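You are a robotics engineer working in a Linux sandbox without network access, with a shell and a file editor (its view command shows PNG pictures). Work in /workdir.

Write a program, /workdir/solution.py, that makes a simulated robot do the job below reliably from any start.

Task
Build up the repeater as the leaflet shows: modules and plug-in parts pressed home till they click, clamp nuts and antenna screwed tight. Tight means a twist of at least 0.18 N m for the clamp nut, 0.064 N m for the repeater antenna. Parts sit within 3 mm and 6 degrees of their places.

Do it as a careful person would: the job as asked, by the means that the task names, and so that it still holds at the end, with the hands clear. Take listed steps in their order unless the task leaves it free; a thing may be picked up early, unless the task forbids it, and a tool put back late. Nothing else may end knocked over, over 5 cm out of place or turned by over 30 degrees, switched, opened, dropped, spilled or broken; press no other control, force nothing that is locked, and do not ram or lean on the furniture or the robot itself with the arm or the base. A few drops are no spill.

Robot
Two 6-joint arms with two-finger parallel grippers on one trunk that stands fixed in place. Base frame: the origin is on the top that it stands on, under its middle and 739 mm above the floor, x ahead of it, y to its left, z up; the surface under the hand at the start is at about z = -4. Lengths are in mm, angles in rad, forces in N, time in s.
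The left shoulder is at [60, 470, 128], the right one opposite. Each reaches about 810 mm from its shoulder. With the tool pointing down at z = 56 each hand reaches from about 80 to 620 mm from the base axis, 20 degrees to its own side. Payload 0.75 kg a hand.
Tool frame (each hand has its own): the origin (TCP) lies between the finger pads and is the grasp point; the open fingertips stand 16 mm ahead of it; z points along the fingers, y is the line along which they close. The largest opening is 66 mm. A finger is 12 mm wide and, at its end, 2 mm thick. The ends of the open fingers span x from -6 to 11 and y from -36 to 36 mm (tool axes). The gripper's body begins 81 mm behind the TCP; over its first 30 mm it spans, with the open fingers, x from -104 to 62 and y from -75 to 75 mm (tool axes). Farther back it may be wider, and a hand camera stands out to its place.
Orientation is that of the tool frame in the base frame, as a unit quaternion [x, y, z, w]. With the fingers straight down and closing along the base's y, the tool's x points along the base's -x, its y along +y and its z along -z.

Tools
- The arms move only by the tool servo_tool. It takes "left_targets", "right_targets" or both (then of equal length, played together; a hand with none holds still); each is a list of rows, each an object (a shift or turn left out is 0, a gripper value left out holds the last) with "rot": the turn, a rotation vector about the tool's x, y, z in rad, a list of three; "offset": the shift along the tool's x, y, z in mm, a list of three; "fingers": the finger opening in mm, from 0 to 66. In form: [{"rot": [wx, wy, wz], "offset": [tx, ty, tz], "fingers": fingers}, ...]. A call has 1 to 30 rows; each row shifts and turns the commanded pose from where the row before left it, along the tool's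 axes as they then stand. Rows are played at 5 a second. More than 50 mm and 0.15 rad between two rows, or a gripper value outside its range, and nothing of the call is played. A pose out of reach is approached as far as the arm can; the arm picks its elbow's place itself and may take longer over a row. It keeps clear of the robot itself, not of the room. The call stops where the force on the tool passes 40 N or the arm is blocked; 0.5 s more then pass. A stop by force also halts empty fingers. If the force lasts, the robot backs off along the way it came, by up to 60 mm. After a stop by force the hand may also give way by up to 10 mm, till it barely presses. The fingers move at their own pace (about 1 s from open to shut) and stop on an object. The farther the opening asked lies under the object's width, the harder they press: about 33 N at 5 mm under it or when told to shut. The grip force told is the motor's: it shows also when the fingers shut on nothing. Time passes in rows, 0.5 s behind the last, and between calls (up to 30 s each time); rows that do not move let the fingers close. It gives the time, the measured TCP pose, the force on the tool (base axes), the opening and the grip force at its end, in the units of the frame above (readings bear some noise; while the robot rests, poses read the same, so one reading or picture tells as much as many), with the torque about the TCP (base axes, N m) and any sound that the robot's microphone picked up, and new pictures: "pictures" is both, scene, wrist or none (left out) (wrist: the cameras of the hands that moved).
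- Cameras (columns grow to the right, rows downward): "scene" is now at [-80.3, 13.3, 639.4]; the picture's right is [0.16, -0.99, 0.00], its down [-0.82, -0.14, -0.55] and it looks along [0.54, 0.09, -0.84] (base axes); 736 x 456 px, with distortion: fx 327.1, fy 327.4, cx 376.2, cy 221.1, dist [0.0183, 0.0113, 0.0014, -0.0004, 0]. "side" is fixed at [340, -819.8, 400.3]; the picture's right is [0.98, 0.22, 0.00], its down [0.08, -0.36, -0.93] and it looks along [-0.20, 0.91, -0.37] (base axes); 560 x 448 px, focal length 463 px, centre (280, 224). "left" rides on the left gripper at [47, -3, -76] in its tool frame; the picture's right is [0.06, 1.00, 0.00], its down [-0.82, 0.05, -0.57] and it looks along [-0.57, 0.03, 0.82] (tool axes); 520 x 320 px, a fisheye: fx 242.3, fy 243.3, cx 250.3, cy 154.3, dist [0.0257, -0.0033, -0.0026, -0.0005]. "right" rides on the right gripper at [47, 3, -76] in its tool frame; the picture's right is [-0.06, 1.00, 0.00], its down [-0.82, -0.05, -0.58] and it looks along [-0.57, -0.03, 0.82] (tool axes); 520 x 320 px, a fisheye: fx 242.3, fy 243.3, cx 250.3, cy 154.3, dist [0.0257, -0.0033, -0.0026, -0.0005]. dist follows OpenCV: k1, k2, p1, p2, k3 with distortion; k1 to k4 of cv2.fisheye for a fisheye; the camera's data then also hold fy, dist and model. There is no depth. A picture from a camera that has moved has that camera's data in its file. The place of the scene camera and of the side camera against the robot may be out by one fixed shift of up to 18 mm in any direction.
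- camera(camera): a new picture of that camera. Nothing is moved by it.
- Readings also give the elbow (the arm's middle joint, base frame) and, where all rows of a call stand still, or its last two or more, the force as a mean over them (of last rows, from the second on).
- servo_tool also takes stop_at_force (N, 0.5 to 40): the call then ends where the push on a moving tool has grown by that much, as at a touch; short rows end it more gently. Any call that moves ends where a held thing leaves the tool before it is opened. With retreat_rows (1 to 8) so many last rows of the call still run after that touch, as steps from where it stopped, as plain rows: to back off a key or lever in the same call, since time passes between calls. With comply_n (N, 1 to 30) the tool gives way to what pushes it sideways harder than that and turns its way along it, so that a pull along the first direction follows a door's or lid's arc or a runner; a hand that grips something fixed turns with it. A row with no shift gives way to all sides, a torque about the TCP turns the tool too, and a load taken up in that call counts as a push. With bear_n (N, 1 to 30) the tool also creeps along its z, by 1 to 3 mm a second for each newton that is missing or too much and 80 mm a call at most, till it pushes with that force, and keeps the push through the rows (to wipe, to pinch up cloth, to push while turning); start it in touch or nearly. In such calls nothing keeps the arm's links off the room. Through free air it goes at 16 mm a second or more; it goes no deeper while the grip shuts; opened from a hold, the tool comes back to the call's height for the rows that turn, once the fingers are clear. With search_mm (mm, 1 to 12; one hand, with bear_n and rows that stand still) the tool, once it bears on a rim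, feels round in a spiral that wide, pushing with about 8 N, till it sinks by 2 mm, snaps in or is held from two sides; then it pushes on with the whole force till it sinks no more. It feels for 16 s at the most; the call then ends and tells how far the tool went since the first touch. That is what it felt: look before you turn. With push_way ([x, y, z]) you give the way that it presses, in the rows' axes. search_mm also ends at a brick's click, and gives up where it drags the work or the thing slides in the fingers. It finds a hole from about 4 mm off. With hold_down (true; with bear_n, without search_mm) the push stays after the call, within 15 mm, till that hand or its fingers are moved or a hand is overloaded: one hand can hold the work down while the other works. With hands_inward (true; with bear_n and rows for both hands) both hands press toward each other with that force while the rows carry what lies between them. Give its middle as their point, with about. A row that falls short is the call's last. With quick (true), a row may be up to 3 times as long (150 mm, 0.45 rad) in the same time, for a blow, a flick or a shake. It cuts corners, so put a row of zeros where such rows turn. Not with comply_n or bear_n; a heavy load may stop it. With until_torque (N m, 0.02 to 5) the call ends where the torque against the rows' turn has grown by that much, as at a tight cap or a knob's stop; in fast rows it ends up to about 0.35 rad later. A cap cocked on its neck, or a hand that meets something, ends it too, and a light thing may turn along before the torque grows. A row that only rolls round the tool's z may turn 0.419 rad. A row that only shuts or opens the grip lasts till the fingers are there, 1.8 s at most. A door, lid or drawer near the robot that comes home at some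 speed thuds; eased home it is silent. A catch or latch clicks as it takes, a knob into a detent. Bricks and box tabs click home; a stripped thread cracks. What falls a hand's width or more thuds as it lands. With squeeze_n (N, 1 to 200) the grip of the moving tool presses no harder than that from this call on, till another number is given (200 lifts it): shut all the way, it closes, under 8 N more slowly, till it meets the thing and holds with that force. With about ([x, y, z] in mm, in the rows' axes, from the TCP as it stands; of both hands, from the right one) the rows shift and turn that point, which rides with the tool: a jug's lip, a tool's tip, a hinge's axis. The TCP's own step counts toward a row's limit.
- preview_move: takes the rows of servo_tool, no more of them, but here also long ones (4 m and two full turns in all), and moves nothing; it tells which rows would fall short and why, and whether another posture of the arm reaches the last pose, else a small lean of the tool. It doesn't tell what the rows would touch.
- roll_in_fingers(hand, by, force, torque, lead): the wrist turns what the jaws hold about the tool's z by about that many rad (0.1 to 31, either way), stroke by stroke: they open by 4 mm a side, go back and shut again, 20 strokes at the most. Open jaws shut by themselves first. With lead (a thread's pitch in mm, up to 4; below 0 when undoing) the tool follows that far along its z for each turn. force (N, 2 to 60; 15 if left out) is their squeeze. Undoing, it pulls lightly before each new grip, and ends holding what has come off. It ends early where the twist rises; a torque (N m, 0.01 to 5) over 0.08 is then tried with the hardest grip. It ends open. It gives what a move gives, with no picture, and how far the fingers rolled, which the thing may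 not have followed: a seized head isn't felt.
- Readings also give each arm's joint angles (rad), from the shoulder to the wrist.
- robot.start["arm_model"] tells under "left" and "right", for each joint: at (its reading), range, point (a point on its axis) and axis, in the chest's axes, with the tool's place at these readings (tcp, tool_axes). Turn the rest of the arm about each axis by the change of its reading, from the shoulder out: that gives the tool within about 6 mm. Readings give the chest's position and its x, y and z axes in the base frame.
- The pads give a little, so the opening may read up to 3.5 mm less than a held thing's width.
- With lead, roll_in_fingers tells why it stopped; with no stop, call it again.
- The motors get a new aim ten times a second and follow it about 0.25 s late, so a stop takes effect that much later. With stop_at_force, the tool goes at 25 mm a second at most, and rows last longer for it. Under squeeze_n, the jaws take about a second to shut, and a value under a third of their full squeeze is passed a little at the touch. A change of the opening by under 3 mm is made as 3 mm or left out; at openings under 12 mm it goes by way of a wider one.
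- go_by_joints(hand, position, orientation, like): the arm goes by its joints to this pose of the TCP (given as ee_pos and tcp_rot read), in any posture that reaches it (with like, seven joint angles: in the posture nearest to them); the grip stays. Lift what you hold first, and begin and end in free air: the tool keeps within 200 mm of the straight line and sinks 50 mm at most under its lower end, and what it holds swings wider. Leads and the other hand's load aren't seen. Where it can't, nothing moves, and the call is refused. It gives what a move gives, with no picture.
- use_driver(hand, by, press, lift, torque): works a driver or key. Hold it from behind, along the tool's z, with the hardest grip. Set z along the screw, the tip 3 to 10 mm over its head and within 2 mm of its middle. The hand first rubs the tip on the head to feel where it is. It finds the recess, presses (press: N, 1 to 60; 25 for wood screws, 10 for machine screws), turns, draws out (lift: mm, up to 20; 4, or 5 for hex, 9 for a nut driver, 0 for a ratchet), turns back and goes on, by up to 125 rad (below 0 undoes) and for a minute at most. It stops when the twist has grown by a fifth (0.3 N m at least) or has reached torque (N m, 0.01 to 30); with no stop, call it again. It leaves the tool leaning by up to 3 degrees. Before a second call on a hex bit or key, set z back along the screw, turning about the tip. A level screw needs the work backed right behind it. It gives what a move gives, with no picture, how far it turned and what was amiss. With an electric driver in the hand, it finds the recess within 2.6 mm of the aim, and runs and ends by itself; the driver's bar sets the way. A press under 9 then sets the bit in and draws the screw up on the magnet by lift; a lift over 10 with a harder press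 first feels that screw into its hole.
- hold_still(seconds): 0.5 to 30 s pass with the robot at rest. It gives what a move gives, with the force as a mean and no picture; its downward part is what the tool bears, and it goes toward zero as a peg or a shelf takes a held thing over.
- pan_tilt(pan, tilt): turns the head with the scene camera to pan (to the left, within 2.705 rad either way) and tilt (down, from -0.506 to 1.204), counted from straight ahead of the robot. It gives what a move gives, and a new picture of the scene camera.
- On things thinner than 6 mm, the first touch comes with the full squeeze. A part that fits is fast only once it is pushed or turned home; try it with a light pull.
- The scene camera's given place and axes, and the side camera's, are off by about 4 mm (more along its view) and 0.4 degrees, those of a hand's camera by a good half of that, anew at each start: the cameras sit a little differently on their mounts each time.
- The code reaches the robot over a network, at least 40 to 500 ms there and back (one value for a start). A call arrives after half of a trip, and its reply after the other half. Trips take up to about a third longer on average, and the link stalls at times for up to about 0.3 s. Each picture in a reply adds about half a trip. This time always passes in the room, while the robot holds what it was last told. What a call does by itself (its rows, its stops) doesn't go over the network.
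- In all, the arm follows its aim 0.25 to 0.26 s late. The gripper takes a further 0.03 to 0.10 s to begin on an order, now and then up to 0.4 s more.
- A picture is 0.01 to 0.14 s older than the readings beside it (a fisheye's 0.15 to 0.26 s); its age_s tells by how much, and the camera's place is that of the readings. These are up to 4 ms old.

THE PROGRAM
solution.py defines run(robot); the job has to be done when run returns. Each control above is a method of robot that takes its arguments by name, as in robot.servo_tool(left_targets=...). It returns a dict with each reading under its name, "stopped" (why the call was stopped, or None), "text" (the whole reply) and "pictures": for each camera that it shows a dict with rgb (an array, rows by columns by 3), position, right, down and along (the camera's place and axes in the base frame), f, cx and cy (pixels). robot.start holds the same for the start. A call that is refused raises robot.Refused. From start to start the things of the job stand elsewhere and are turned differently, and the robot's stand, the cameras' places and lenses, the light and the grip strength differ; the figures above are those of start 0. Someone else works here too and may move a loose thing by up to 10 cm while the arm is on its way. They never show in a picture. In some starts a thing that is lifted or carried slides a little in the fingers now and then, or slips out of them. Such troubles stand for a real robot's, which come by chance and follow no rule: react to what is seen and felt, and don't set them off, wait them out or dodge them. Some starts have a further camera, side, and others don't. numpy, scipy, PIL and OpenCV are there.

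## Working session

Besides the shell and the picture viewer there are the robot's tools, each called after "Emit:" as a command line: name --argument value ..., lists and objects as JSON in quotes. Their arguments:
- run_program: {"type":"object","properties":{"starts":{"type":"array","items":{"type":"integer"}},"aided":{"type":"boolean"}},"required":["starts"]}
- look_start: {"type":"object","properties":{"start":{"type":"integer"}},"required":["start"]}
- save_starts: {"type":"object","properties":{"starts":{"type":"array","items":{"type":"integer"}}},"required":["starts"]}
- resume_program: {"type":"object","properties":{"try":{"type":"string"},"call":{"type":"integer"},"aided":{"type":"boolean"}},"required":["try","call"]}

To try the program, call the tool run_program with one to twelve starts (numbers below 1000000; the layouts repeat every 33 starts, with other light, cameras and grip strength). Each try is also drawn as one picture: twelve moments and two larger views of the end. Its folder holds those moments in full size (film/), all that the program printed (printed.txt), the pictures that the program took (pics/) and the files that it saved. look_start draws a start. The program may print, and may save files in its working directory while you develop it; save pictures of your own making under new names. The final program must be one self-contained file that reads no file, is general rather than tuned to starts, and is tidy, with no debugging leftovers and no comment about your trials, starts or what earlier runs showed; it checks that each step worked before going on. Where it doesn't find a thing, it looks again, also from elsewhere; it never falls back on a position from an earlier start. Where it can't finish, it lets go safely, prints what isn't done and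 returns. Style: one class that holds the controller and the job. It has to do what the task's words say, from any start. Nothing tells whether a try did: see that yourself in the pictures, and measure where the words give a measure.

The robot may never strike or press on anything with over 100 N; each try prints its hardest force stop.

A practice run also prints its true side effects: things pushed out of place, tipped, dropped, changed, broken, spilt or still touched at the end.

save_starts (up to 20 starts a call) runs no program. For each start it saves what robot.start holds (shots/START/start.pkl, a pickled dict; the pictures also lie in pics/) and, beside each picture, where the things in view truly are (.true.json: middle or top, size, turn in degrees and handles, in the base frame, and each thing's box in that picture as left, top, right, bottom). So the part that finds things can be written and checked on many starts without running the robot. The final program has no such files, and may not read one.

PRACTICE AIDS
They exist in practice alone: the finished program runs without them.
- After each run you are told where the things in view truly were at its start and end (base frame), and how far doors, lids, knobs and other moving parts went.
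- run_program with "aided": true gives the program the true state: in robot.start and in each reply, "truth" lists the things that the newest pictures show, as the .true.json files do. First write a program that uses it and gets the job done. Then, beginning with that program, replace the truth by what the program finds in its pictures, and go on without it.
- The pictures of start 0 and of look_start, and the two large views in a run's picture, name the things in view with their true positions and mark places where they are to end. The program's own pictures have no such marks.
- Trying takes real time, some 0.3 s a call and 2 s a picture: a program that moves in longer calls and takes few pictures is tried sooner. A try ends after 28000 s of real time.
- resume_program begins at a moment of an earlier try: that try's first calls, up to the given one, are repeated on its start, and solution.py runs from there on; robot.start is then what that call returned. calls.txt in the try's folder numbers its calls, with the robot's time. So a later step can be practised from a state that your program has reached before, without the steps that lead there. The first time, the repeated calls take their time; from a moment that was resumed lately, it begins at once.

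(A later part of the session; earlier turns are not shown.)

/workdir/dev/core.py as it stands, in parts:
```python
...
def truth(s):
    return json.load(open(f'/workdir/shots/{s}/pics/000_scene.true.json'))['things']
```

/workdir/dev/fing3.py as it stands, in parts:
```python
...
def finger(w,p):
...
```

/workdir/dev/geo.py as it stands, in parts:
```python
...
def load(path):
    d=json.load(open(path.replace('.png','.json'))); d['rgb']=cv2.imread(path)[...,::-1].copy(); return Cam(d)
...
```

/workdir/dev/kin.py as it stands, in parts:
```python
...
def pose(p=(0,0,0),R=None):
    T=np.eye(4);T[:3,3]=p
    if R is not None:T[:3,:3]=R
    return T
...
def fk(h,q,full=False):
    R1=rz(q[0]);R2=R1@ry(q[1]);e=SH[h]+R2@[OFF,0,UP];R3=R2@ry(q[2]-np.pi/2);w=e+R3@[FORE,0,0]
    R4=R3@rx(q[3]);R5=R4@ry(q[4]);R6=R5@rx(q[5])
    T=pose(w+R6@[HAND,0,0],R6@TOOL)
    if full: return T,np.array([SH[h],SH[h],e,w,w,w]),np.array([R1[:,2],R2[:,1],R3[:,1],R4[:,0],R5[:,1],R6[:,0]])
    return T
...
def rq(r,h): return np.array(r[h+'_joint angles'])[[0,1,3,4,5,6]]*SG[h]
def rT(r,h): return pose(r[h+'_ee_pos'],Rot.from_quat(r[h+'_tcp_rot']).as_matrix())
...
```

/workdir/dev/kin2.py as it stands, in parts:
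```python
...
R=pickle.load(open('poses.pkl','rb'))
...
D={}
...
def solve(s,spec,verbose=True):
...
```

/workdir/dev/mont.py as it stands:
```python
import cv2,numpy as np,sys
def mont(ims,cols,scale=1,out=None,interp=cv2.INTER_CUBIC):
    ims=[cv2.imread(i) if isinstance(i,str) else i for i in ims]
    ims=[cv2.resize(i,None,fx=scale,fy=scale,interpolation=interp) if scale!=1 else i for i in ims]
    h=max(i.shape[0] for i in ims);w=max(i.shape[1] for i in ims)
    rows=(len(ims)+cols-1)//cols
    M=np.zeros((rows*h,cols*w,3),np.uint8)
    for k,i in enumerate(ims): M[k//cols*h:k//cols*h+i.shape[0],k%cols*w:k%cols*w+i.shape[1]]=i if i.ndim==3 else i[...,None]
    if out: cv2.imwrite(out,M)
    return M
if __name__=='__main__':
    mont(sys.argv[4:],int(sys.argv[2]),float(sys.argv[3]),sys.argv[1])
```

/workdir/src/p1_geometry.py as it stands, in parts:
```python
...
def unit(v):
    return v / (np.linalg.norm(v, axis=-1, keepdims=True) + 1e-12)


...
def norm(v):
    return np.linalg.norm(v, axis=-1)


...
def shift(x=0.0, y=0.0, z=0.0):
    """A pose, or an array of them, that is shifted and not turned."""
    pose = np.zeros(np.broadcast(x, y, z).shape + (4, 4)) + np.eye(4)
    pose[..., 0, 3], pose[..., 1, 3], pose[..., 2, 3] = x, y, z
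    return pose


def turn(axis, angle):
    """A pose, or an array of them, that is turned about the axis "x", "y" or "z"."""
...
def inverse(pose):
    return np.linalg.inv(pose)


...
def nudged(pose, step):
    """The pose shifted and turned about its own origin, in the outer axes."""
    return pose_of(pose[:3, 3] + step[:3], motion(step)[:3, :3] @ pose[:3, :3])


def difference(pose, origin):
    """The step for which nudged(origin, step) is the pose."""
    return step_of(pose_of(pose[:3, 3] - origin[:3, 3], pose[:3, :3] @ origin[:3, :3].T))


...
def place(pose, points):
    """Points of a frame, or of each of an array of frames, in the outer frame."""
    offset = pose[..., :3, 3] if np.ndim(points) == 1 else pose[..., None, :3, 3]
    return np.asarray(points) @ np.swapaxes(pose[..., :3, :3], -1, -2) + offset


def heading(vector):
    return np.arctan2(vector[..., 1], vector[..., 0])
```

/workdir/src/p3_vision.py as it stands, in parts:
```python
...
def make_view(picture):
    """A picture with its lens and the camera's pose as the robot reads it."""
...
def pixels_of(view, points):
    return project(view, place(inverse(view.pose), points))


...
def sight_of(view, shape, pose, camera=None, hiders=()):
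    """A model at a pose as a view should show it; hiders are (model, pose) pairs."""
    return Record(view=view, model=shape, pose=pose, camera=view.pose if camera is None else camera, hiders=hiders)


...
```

View /workdir/v/a.png

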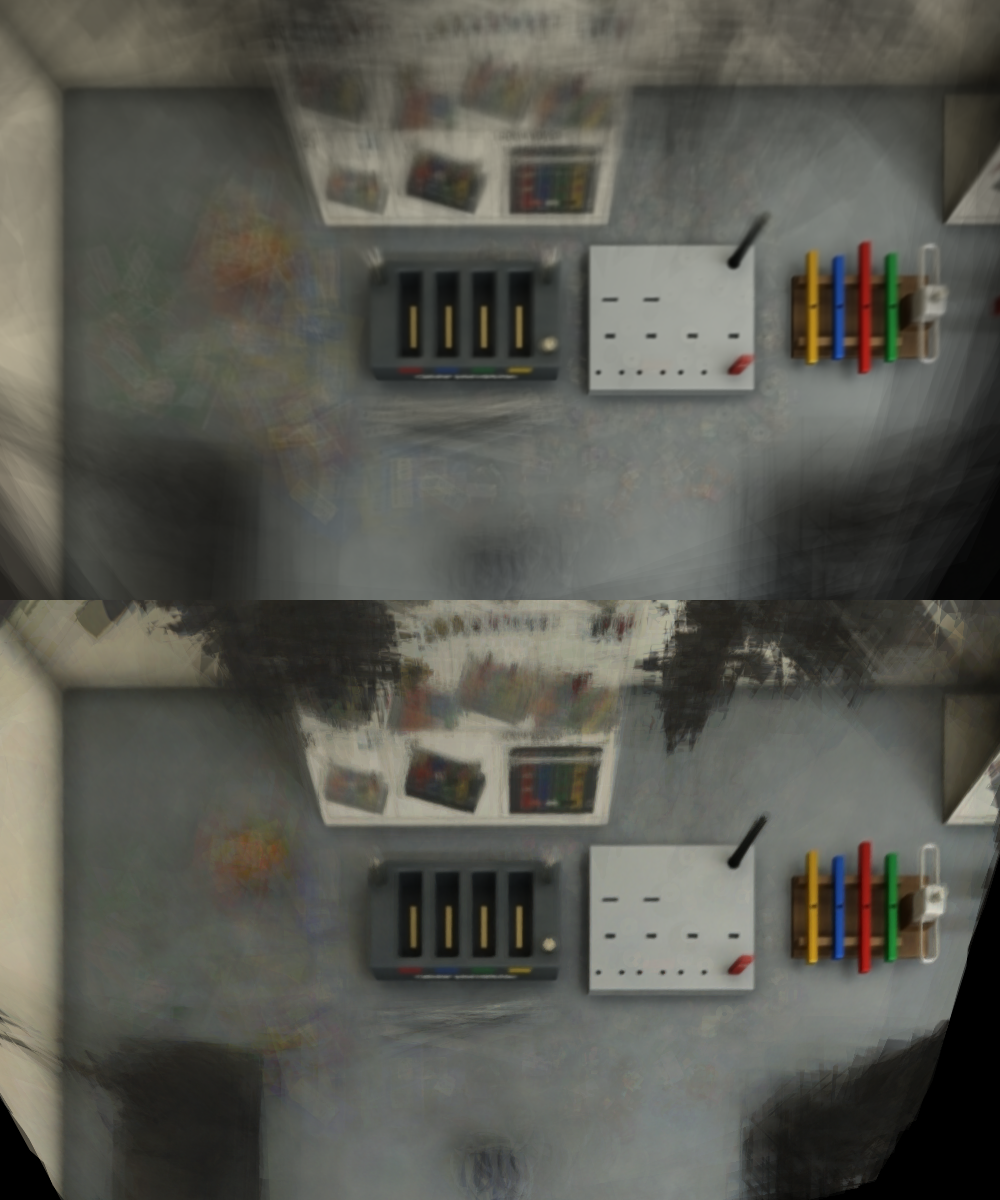

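View /workdir/v/b.png

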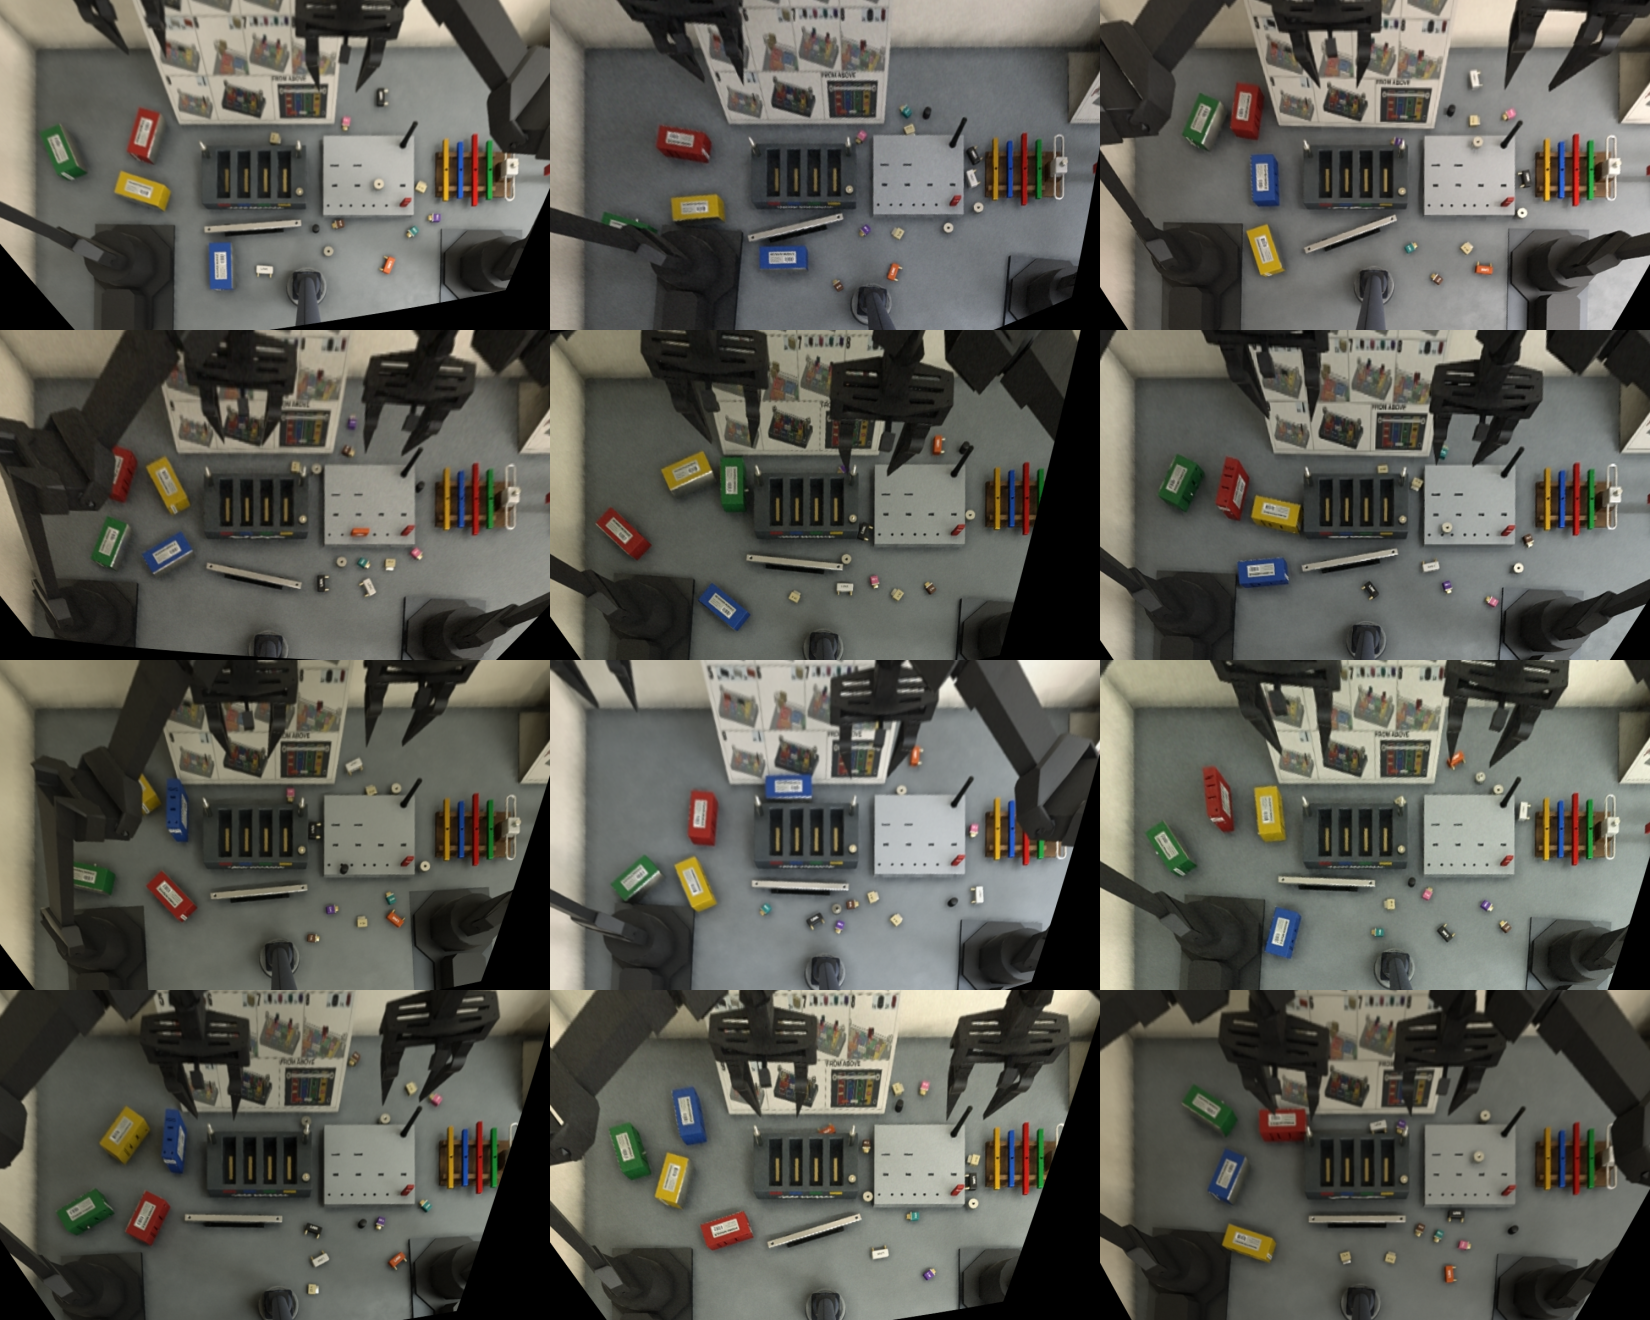

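```bash
cd /workdir
cat > src/p2_arm.py <<'EOF'

# ---------------------------------------------------------------- the arms

SHOULDERS = {"left": np.array([60, 470, 128.0]), "right": np.array([60, -470, 128.0])}
HANDS = list(SHOULDERS)
JOINT_SIGNS = {"left": np.array([-1, 1, 1, -1, 1, -1]), "right": np.ones(6)}
ELBOW_OFFSET, UPPER_ARM, FOREARM, HAND_LENGTH = 59.55, 300.0, 300.0, 199.75
JOINTS_LOW = np.array([-2.2, -1.5, 0.12, -2.95, 0.3, -2.97])
JOINTS_HIGH = np.array([2.2, 1.17, 2.85, 2.95, 2.15, 2.97])
PARKED = np.array([0, -0.85, 1.9, 0, 1.7, 0])


def arm_frames(hand, joints):
    """The poses of the upper arm, the forearm and the tool."""
    q = np.moveaxis(joints, -1, 0)
    upper = shift(*SHOULDERS[hand]) @ turn("z", q[0]) @ turn("y", q[1])
    fore = upper @ shift(ELBOW_OFFSET, 0, UPPER_ARM) @ turn("y", q[2] - np.pi / 2)
    wrist = fore @ shift(FOREARM) @ turn("x", q[3]) @ turn("y", q[4]) @ turn("x", q[5])
    return upper, fore, wrist @ shift(HAND_LENGTH) @ turn("y", np.pi / 2)


def tool_at(hand, joints):
    return arm_frames(hand, joints)[2]


def joints_for(hand, pose):
    """The joint angles for tool poses; the elbow is out of its range where they are too far."""
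    axes = (pose @ turn("y", -np.pi / 2))[..., :3, :3]
    wrist = pose[..., :3, 3] - HAND_LENGTH * axes[..., 0] - SHOULDERS[hand]
    out, up, span, link = norm(wrist[..., :2]), wrist[..., 2], norm(wrist), np.hypot(ELBOW_OFFSET, UPPER_ARM)
    lean = np.arctan2(out, up) - np.arccos(np.clip((link ** 2 + span ** 2 - FOREARM ** 2) / (2 * link * span), -1, 1))
    bend = np.arctan2(out - link * np.sin(lean), up - link * np.cos(lean)) % (2 * np.pi)
    shoulder = lean - np.arctan2(ELBOW_OFFSET, UPPER_ARM)
    m = (turn("y", np.pi / 2 - bend) @ turn("z", -heading(wrist)))[..., :3, :3] @ axes
    return np.stack([heading(wrist), shoulder, bend - shoulder, np.arctan2(m[..., 1, 0], -m[..., 2, 0]),
                     np.arccos(np.clip(m[..., 0, 0], -1, 1)), np.arctan2(m[..., 0, 1], m[..., 0, 2])], -1)


def joint_room(joints):
    """How far the joint that is nearest to the end of its range is from it."""
    return np.minimum(joints - JOINTS_LOW, JOINTS_HIGH - joints).min(-1)


def joint_path(start, end):
    """Joint angles from start to end, without the first, in steps that make one row each."""
    change = abs(end - start)
    count = int(max(change.sum() / 0.19, change.max() / 0.11, change[:3].sum() / 0.09)) + 1
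    return start + np.outer(np.arange(1, count + 1) / count, end - start)
EOF
cd dev && python - <<'EOF'
from core import *
import kin
rng=np.random.default_rng(0);q=rng.uniform(JOINTS_LOW,JOINTS_HIGH,(2000,6));T=tool_at('left',q)
print(abs(T[0]-kin.fk('left',q[0])).max());e=abs(joints_for('left',T)-q).max(1);print((e<1e-6).mean())
print(tool_at('left',PARKED),arm_frames('left',PARKED)[1][:3,3])
d=pickle.load(open('../shots/0/start.pkl','rb'));print(d.keys());print({k:v for k,v in d['pictures']['left'].items() if k!='rgb'})
for s in range(33):
    d=pickle.load(open(f'../shots/{s}/start.pkl','rb'));print(s,*[np.r_[kin.rT(d,h)[:3,3].round(),kin.rq(d,h)[3:]] for h in HANDS],d['head pan, tilt'])
EOF
```

```text
2.7755575615628914e-17
0.739
[[ -0.92   0.     0.38 210.38]
 [  0.     1.     0.   470.  ]
 [ -0.38   0.    -0.92 335.38]
 [  0.     0.     0.     1.  ]] [-126.08  470.    370.73]
dict_keys(['stopped', 'text', 'time_s', 'left_ee_pos', 'left_tcp_rot', 'left_contact_force', 'left_wrist_torque', 'left_grip_width', 'left_grasp_force', 'left_joint angles', 'left_elbow', 'right_ee_pos', 'right_tcp_rot', 'right_contact_force', 'right_wrist_torque', 'right_grip_width', 'right_grasp_force', 'right_joint angles', 'right_elbow', 'chest position', 'chest axes', 'head pan, tilt', 'pictures', 'arm_model'])
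{'position': array([360. , 296.9, 296.5]), 'right': array([-0.06,  1.  ,  0.01]), 'down': array([0.82, 0.04, 0.56]), 'along': array([ 0.56,  0.04, -0.83]), 'f': 242.3, 'cx': 250.3, 'cy': 154.3, 'fy': 243.3, 'dist': array([ 0.03, -0.  , -0.  , -0.  ]), 'model': 'fisheye', 'age_s': 0.204}
0 [407.   299.   220.    -0.     1.58  -0.45] [350.   -51.   217.     0.     1.87   0.96] [0.166, 0.99]
1 [328.   304.   247.     0.     1.63  -0.56] [ 401.   -596.    202.     -0.      1.52   -0.35] [0.436, 1.068]
2 [345.    70.   220.    -0.     1.79  -0.95] [ 274.   -224.    299.     -0.      1.81    0.85] [0.038, 1.089]
3 [348.    58.   238.    -0.     1.93  -0.95] [ 366.   -198.    215.      0.      1.59    0.72] [-0.002, 0.813]
4 [305.   178.   256.    -0.     1.7   -0.87] [282.   -58.   255.     0.     1.87   1.07] [0.248, 1.061]
5 [326.   136.   273.    -0.     1.83  -0.89] [ 319.   -149.    218.      0.      1.61    0.89] [0.056, 1.033]
6 [351.    34.   222.    -0.     2.    -0.98] [ 360.   -211.    223.      0.      1.6     0.71] [0.106, 1.072]
7 [427.   396.   238.     0.     1.64  -0.2 ] [349.   -54.   217.     0.     1.84   0.96] [0.29, 1.054]
8 [307.   174.   268.    -0.     1.75  -0.87] [ 337.   -105.    252.      0.      1.82    0.92] [0.286, 1.1]
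9 [337.   100.   216.    -0.     1.69  -0.92] [ 344.   -235.    217.      0.      1.56    0.69] [0.086, 1.035]
10 [341.    87.   217.    -0.     1.73  -0.93] [ 334.   -250.    218.      0.      1.55    0.67] [0.148, 0.99]
11 [317.   154.   220.    -0.     1.61  -0.88] [338.   -98.   219.     0.     1.71   0.92] [0.045, 1.045]
12 [350.    40.   219.    -0.     1.93  -0.97] [ 450.   -376.    220.     -0.      1.6     0.23] [-0.023, 1.108]
13 [331.   119.   216.     0.     1.65  -0.91] [ 319.   -152.    238.      0.      1.67    0.88] [0.19, 0.913]
14 [351.    33.   216.    -0.     1.97  -0.98] [ 336.   -249.    278.      0.      1.76    0.67] [0.143, 1.124]
15 [331.   118.   222.    -0.     1.68  -0.91] [ 331.   -121.    222.      0.      1.67    0.91] [-0.075, 1.173]
16 [333.   113.   220.     0.     1.68  -0.91] [ 317.   -156.    271.      0.      1.78    0.88] [0.023, 1.044]
17 [311.   167.   256.    -0.     1.72  -0.87] [ 335.   -109.    217.      0.      1.67    0.92] [-0.059, 1.044]
18 [326.   134.   252.    -0.     1.75  -0.9 ] [ 309.   -170.    237.      0.      1.64    0.87] [0.113, 1.14]
19 [384.   231.   216.    -0.     1.59  -0.63] [286.   -38.   240.     0.     1.87   1.08] [0.18, 1.019]
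20 [329.   125.   258.    -0.     1.79  -0.9 ] [ 304.   -179.    281.      0.      1.79    0.87] [0.084, 0.909]
21 [319.   150.   222.    -0.     1.62  -0.89] [ 323.   -141.    221.      0.      1.63    0.89] [0.079, 1.035]
22 [347.    59.   217.    -0.     1.82  -0.95] [ 288.   -206.    304.      0.      1.84    0.86] [-0.049, 1.101]
23 [359.   211.   216.    -0.     1.58  -0.71] [ 265.   -113.    217.      0.      1.6     1.04] [0.295, 1.009]
24 [322.   145.   264.    -0.     1.78  -0.89] [283.   -54.   248.     0.     1.84   1.07] [0.344, 1.065]
25 [371.   191.   222.     0.     1.63  -0.73] [ 337.   -105.    258.      0.      1.84    0.92] [0.093, 1.038]
26 [340.   243.   222.    -0.     1.57  -0.68] [286.   -38.   242.     0.     1.88   1.08] [0.305, 0.986]
27 [330.   121.   222.    -0.     1.67  -0.91] [ 291.   -200.    284.      0.      1.78    0.86] [0.01, 1.082]
28 [336.   250.   278.    -0.     1.75  -0.67] [346.   -67.   217.     0.     1.79   0.95] [0.12, 1.063]
29 [298.   191.   287.     0.     1.8   -0.86] [346.   -67.   222.     0.     1.81   0.95] [0.265, 1.009]
30 [328.   127.   213.    -0.     1.63  -0.9 ] [271.   -98.   214.     0.     1.62   1.05] [0.038, 0.962]
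31 [310.   282.   341.     0.     1.96  -0.64] [289.    -4.   214.     0.     1.9    1.11] [0.342, 1.126]
32 [317.   154.   222.    -0.     1.61  -0.88] [ 321.   -146.    223.      0.      1.62    0.89] [0.134, 1.126]
```

```bash
cd /workdir && cat >> src/p2_arm.py <<'EOF'


# Cross-sections of a finger: z, least x, greatest x, and its inner and outer face beyond the opening.
FINGER = np.array([(-75, -25, 24, 7, 21), (-50, -25, 28, 6.5, 21), (-40, -21.5, 23, 5.5, 20),
                   (-14, -12, 16.5, 3, 13), (16.4, -1.1, 8.6, 0, 2.3)])
FINGER_TIP = np.array([3.75, 0, 16.4])
# Balls (x, y, z, radius) that hold the gripper's body, its cameras and the forearm, with room to spare.
HAND_BALLS = np.array([(x, y, -97, 22) for x in (-12, 12) for y in (-62, -31, 0, 31, 62)]
                      + [(50, 0, -90, 21), (40, 0, -118, 24), (-84, 0, -112, 35), (-45, 0, -120, 32),
                         (0, 0, -135, 44), (0, 0, -168, 42), (0, 0, -200, 45)])
FOREARM_BALLS = np.array([(x, 0, 0, 48) for x in range(0, 280, 45)])


def finger_corners(width, levels):
    """The corners of both fingers' cross-sections, by finger, level and corner."""
    low, high, inner, outer = (np.interp(levels, FINGER[:, 0], FINGER[:, k]) for k in range(1, 5))
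    return np.array([[np.c_[x, side * (width / 2 + y), levels] for x in (low, high) for y in (inner, outer)]
                     for side in (-1, 1)]).swapaxes(1, 2)
EOF
cd dev && cat > t1.py <<'EOF'
from core import *
import kin
L=pickle.load(open('../runs/006_start19/log.pkl','rb'));ims=[]
def ov(v,e,hs,sc):
    im=cv2.resize((255*(v.rgb[...,::-1]/255)**.55).astype(np.uint8),None,fx=sc,fy=sc)
    for h in hs:
        u,f,t=arm_frames(h,kin.rq(e,h))
        for F,B in ((t,HAND_BALLS),(f,FOREARM_BALLS)):
            for c,r in zip(place(F,B[:,:3]),B[:,3]):
                g=unit(c-v.pose[:3,3]);a=unit(np.cross(g,EZ));b=np.cross(g,a);an=np.linspace(0,6.3,30)
                cv2.polylines(im,[(pixels_of(v,c+r*(np.outer(np.cos(an),a)+np.outer(np.sin(an),b)))*sc).astype(np.int32)],1,(0,255,0),1)
    return im
for e in L:
    if e['tag']=='other': ims.append(ov(make_view(e['pictures']['right']),e,['left'],1.5))
d=pickle.load(open('../shots/0/start.pkl','rb'))
ims=ims[:2]+[ov(make_view(d['pictures']['side']),d,HANDS,1.4)[:480],ov(make_view(d['pictures']['scene']),d,HANDS,1.05)]
mont(ims,2,1,'../v/a.png')
EOF
python t1.py
```

```text
(no output)
```

View /workdir/v/a.png

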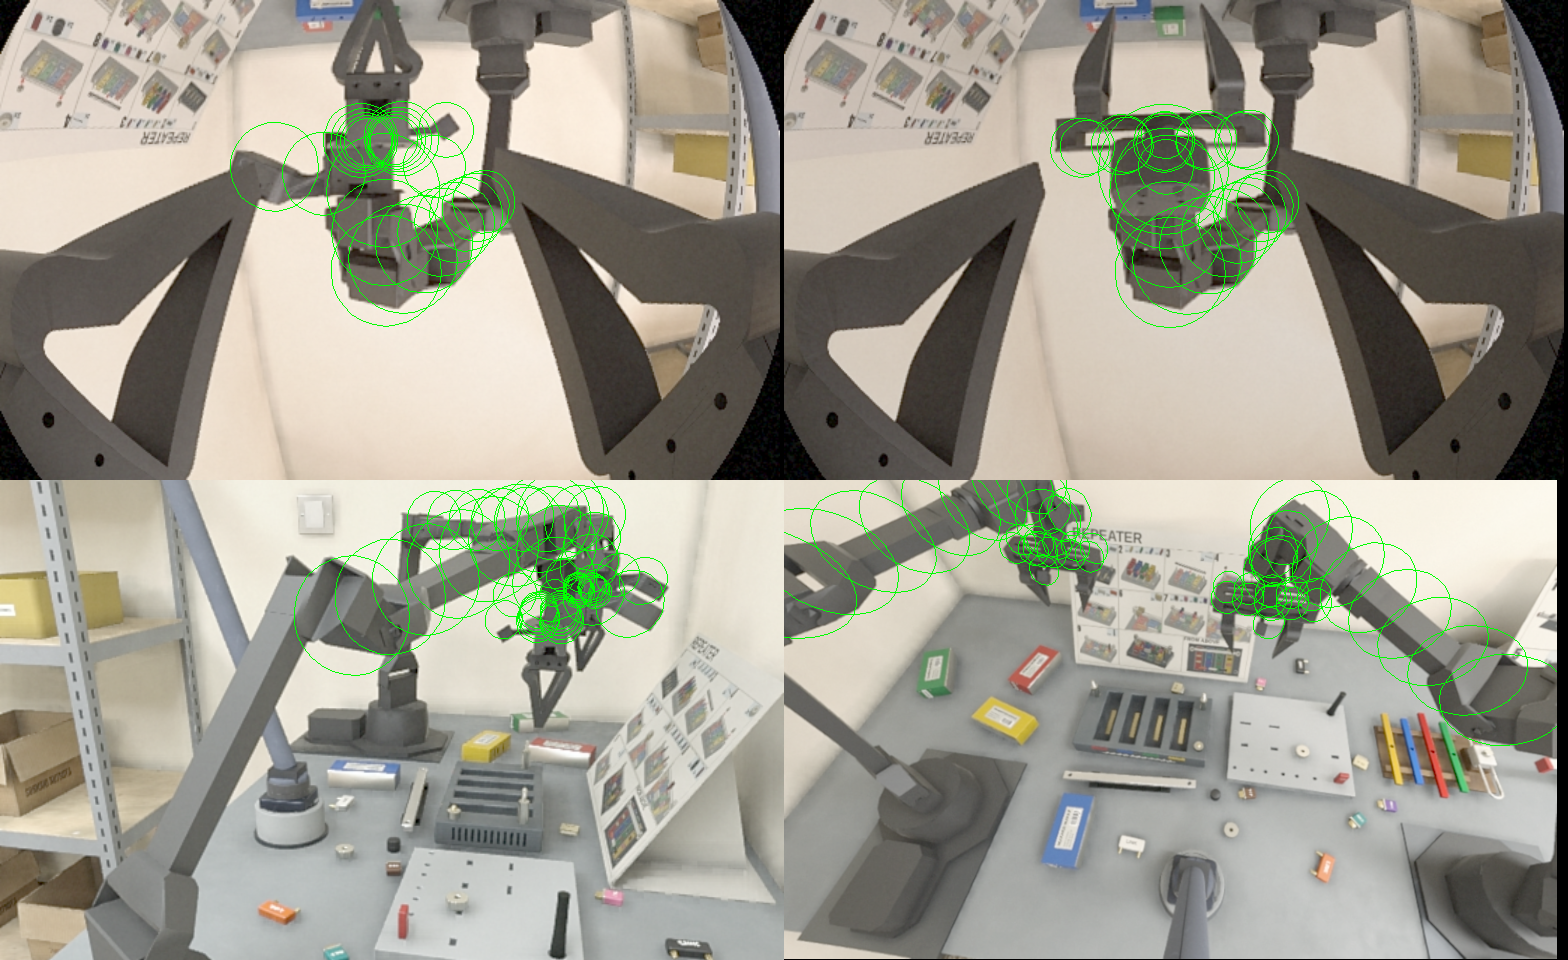

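```bash
cd /workdir && python - <<'EOF'
s=open('src/p2_arm.py').read()
a=s.index('HAND_BALLS = ');b=s.index('FOREARM_BALLS')
s=s[:a]+'''HAND_BALLS = np.array([(x, y, -97, 24) for x in (-12, 12) for y in (-64, -32, 0, 32, 64)]
                      + [(50, 0, -89, 20), (-84, -10, -112, 34), (-84, 10, -112, 34), (-40, -22, -122, 30),
                         (-40, 22, -122, 30), (0, 0, -135, 42), (0, 0, -168, 42), (0, 0, -200, 45)])
'''+s[b:]
s+='''

def finger_balls(width):
    corners = finger_corners(width, np.array([16.4, 12, 7, 1, -6, -14, -22, -31, -40, -50, -62, -75]))
    points = np.concatenate([corners, corners[:, :, 1::2].mean(2, keepdims=True)], 2).reshape(-1, 3)
    return np.c_[points, (16.4 - points[:, 2]) * 0.04]


def balls_at(pose, balls):
    centres = place(pose, balls[:, :3])
    return np.concatenate([centres, 0 * centres[..., :1] + balls[:, 3:]], -1)


def clearance(balls, bodies, cap=30.0):
    """For each set of balls its least distance, up to the cap, from the (model, pose) bodies."""
    flat = balls.reshape(-1, 4)
    gaps = np.full(len(flat), cap)
    if not len(flat):
        return np.zeros(balls.shape[:-2])
    low, high = (flat[:, :3] - flat[:, 3:] - cap).T.copy(), (flat[:, :3] + flat[:, 3:] + cap).T.copy()
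    least, most = low.min(1), high.max(1)
    for shape, pose in bodies:
        for box in shape.boxes:
            middle, half = place(pose, (box[0] + box[1]) / 2), (box[1] - box[0]) / 2
            reach = abs(pose[:3, :3]) @ half
            if (least > middle + reach).any() or (most < middle - reach).any():
                continue
            near = np.flatnonzero(low[2] < middle[2] + reach[2])
            for k in (0, 1):
                near = near[(low[k, near] < middle[k] + reach[k]) & (high[k, near] > middle[k] - reach[k])]
            out = abs((flat[near, :3] - middle) @ pose[:3, :3]) - half
            gaps[near] = np.minimum(gaps[near], norm(np.maximum(out, 0)) + np.minimum(out.max(1), 0) - flat[near, 3])
    return gaps.reshape(balls.shape[:-1]).min(-1)
'''
open('src/p2_arm.py','w').write(s)
EOF
cd dev && cat > geo3.py <<'EOF'
# joint gauge: kinematics of 3 starts + finger-derived mounts -> scale, z offset, key position
from geo1 import *
from kin2 import D
pf=np.array([8.58,-1.09,16.37,-17.57,15.0,2.53,0,16.38,4.48,14.84])
for s in (8,12,19):
    L=pickle.load(open(f'../runs/006_start{s}/log.pkl','rb'))
    for h in kin.SH:
        G=[]
        for e in L:
            if e['tag']=='fing' and h in e['pictures'] and e[h+'_grip_width']>10:
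                v=make_view(e['pictures'][h]);v.pose=inverse(kin.rT(e,h))@v.pose;G.append((v,e[h+'_grip_width']))
        r=fit(lambda x:[sight_of(v,finger(w,pf),np.eye(4),nudged(v.pose,x)) for v,w in G],[2,2,2,.004,.004,.004]);print(s,h,r.x*[1,1,1,1e3,1e3,1e3],r.share)
        M=np.array([difference(d[1],D[s,h][0][1]) for d in D[s,h]]);print('  given mount scatter',M.std(0)*[1,1,1,1e3,1e3,1e3])
        Q=np.array([joints_for(h,kin.rT(e,h))-kin.rq(e,h) for e in L if e['tag']=='cal' and h in e['pictures']]);print('  ik-read',Q.mean(0)*1e3,Q.std(0)*1e3)
    print([ (t['name'],t['centre'],t['foot_top_z']) for t in truth(s)][:16:5], [t for t in truth(s) if t['name']=='plan key'])
EOF
python geo3.py
```

```text
8 left [ 1.16 -0.55  0.94 -4.75  0.83 -2.09] 0.9698399370274193
  given mount scatter [0.13 0.15 0.13 1.16 0.66 0.82]
  ik-read [ 0.   -0.34  0.32 -0.35 -0.38 -0.58] [0.9  1.01 1.15 1.34 1.4  1.2 ]
8 right [ 1.11 -4.22  1.   -1.26 -0.39  0.44] 0.9450385788916557
  given mount scatter [0.13 0.21 0.14 1.19 1.08 0.69]
  ik-read [-0.34 -0.07  0.11  0.17 -0.01  0.29] [0.51 0.85 1.44 1.17 1.22 1.47]
[('clamp bar', [220.0, 192.0, 12.0], [7.0, 17.0]), ('orange link plug', [572.0, -132.0, 1.0], [-5.0, 7.0]), ('pink channel crystal', [212.0, -78.0, 0.0], [-5.0, 6.0]), ('squelch knob', [238.0, -33.0, 4.0], [-5.0, 13.0])] [{'name': 'plan key', 'centre': [295.0, -271.0, 26.0], 'size': [18.0, 9.0, 42.0], 'yaw': -86.0, 'tilt': 0, 'foot_top_z': [5.0, 47.0], 'box': [540, 226, 556, 237]}]
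12 left [-0.34  0.19 -0.31  2.15 -0.28 -3.28] 0.9908854290334755
  given mount scatter [0.2  0.16 0.14 1.   0.61 0.97]
  ik-read [-0.04 -0.71  0.65 -0.14 -0.63 -1.31] [0.72 1.38 2.5  0.9  1.96 1.25]
12 right [ 1.53  0.23 -3.16  2.38  1.93 -0.18] 0.9591872850655204
  given mount scatter [0.13 0.17 0.15 1.21 0.95 0.63]
  ik-read [-0.    0.18 -0.53  0.16  0.66  0.76] [0.85 0.9  1.43 1.55 1.34 1.38]
[('clamp bar', [201.0, -26.0, 13.0], [8.0, 18.0]), ('orange link plug', [460.0, -72.0, 2.0], [-4.0, 8.0]), ('pink channel crystal', [655.0, -355.0, 2.0], [-4.0, 7.0]), ('squelch knob', [299.0, -417.0, 5.0], [-4.0, 14.0])] [{'name': 'plan key', 'centre': [307.0, -368.0, 27.0], 'size': [18.0, 9.0, 42.0], 'yaw': -83.0, 'tilt': 0, 'foot_top_z': [6.0, 48.0], 'box': [530, 175, 546, 188]}]
19 left [ 0.55 -0.63  1.36 -5.58  1.19 -0.53] 0.9928463658467974
  given mount scatter [0.13 0.12 0.17 1.33 1.31 1.17]
  ik-read [-0.25 -0.17 -0.32 -0.07 -0.23 -0.86] [0.73 0.77 0.97 1.32 1.13 0.91]
19 right [-1.37 -0.02  3.76  0.36 -0.23  3.46] 0.9931028855486222
  given mount scatter [0.16 0.16 0.16 1.57 1.78 0.79]
  ik-read [-0.22 -0.18 -0.03  0.52 -0.38  0.28] [0.78 0.83 1.29 1.66 1.3  1.35]
[('clamp bar', [207.0, 140.0, 8.0], [3.0, 13.0]), ('orange link plug', [63.0, -134.0, -3.0], [-9.0, 3.0]), ('pink channel crystal', [195.0, -26.0, -3.0], [-9.0, 2.0]), ('squelch knob', [406.0, -277.0, 0.0], [-9.0, 9.0])] [{'name': 'plan key', 'centre': [249.0, -227.0, 22.0], 'size': [18.0, 9.0, 42.0], 'yaw': -91.0, 'tilt': 0, 'foot_top_z': [1.0, 43.0], 'box': [502, 254, 515, 264]}]
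```

```bash
cd /workdir/dev && cat > kin3.py <<'EOF'
from kin2 import *
import kin2
off=[.03]*6;mount=[2,2,2,.005,.005,.005]
D0={k:list(v) for k,v in D.items()}
for mode in ('P','T','q','TP','all'):
    for k in R:
        M0=D0[k][0][1];M=nudged(M0,np.mean([difference(d[1],M0) for d in D0[k]],0));out=[]
        for d,(e,P,C,cov) in zip(D0[k],R[k]):
            qs={'P':joints_for(k[1],P@inverse(M)),'T':d[0],'q':kin.rq(e,k[1])};qs['TP']=(qs['P']+qs['T'])/2;qs['all']=(qs['P']+qs['T']+qs['q'])/3
            out.append((qs[mode],M)+d[2:])
        D[k]=out
    print(mode)
    for s in (8,12,19):
        r=solve(s,dict(off=off,mount=mount),0)
        if mode=='all':print(np.sqrt((r[:,:6]**2).mean(1)).round(1))
EOF
python kin3.py; python - <<'EOF'
import pickle,numpy as np
L=pickle.load(open('/workdir/runs/006_start19/log.pkl','rb'))
for e in L[4:12]: print(e['right_ee_pos'],e['right_tcp_rot'],e['right_joint angles'])
EOF
```

```text
P
8 ['off', 'mount'] chi 2.06 pt rms [0.56 0.38 0.78]
12 ['off', 'mount'] chi 1.72 pt rms [0.42 0.29 0.65]
19 ['off', 'mount'] chi 2.54 pt rms [0.53 0.73 0.77]
T
8 ['off', 'mount'] chi 2.01 pt rms [0.54 0.37 0.72]
12 ['off', 'mount'] chi 1.9 pt rms [0.44 0.32 0.68]
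19 ['off', 'mount'] chi 2.64 pt rms [0.5  0.75 0.75]
q
8 ['off', 'mount'] chi 2.45 pt rms [0.54 0.47 0.8 ]
12 ['off', 'mount'] chi 2.4 pt rms [0.55 0.42 0.76]
19 ['off', 'mount'] chi 3.01 pt rms [0.62 0.82 0.77]
TP
8 ['off', 'mount'] chi 1.98 pt rms [0.54 0.37 0.75]
12 ['off', 'mount'] chi 1.74 pt rms [0.42 0.29 0.66]
19 ['off', 'mount'] chi 2.54 pt rms [0.51 0.73 0.76]
all
8 ['off', 'mount'] chi 1.99 pt rms [0.53 0.37 0.75]
[1.3 1.7 1.4 2.3 2.7 2.8 2.2 2.  3.  1.8 3.  2.3 1.6 1.2 2.  1.6 0.9 2.  1.6 0.7 2.4 1.9 3.4 2.5 1.7 2.  1.3 1.9 2.  1.7 1.  1.1 1.1 2.  1.2 1.  1.3 1.8 1.5 1.2 3.1 1.8 1.6 2.8
 0.8 3.1 1.8 3. ]
12 ['off', 'mount'] chi 1.83 pt rms [0.43 0.32 0.68]
[3.  1.8 1.  0.9 2.  3.1 1.5 2.7 1.9 1.7 0.8 1.1 2.  0.7 2.  1.1 1.7 2.6 2.  2.5 2.1 2.4 2.3 2.7 2.3 1.3 1.4 0.7 1.1 1.3 1.4 0.8 1.8 2.5 2.1 0.9 1.1 1.8 1.6 1.9 1.1 1.2 1.9 1.4
 1.2 1.6 2.2 2.5]
19 ['off', 'mount'] chi 2.62 pt rms [0.53 0.75 0.75]
[ 2.   2.4  0.9  1.5  0.7  1.3  1.4  2.4  3.9  1.6  2.7  2.   1.5  1.2  1.9  0.9  2.8  1.6  2.5  2.7  1.1  1.2  2.   1.3  1.3  2.2  1.   1.6  0.9  1.4  0.9  1.   1.   0.9  1.8
  1.9  1.4  2.   0.5  1.6 12.4  2.5  1.5  1.7  3.4  4.1  3.1  1.1]
[301.8, -449.2, 296.2] [-0.002, 1.0, -0.001, -0.009] [0.087, -0.349, 0.0, 1.7, -0.002, 1.808, 0.082]
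[301.8, -449.2, 296.2] [-0.002, 1.0, -0.001, -0.009] [0.087, -0.349, 0.0, 1.7, -0.002, 1.808, 0.082]
[301.8, -449.2, 296.2] [-0.002, 1.0, -0.001, -0.009] [0.087, -0.349, 0.0, 1.7, -0.002, 1.808, 0.082]
[301.8, -449.2, 296.2] [-0.002, 1.0, -0.001, -0.009] [0.087, -0.349, 0.0, 1.7, -0.002, 1.808, 0.082]
[301.8, -449.2, 296.2] [-0.002, 1.0, -0.001, -0.009] [0.087, -0.349, 0.0, 1.7, -0.002, 1.808, 0.082]
[301.8, -449.2, 296.2] [-0.002, 1.0, -0.001, -0.009] [0.087, -0.349, 0.0, 1.7, -0.002, 1.808, 0.082]
[301.8, -449.2, 296.2] [-0.002, 1.0, -0.001, -0.009] [0.087, -0.349, 0.0, 1.7, -0.002, 1.808, 0.082]
[301.8, -449.2, 296.2] [-0.002, 1.0, -0.001, -0.009] [0.087, -0.349, 0.0, 1.7, -0.002, 1.808, 0.082]
```

```bash
cd /workdir/dev && python - <<'EOF'
from core import *
P='../runs/005_start9/pics/'
fs=sorted(glob.glob(P+'*_right.png'))[1:];fl=sorted(glob.glob(P+'*_left.png'))[1:]
def cr(f,x,y,r): 
    im=cv2.imread(f)[max(y-r,0):y+r,max(x-r,0):x+r];return cv2.resize((255*(im/255)**.7).astype(np.uint8),(390,390),interpolation=cv2.INTER_CUBIC)
mont([cr(fs[5],260,115,55),cr(fs[6],252,103,40),cr(fs[7],267,120,40),cr(fs[8],262,112,35),cr(fs[8],208,45,40),cr(fs[0],80,53,25),cr(fs[0],145,90,35),cr(fs[1],282,112,30),cr(fs[3],250,140,50),cr(fl[3],258,110,75),cr(fl[1],270,105,75),cr(fl[6],245,240,35)],4,1,'../v/a.png')
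EOF
```

```text
(no output)
```

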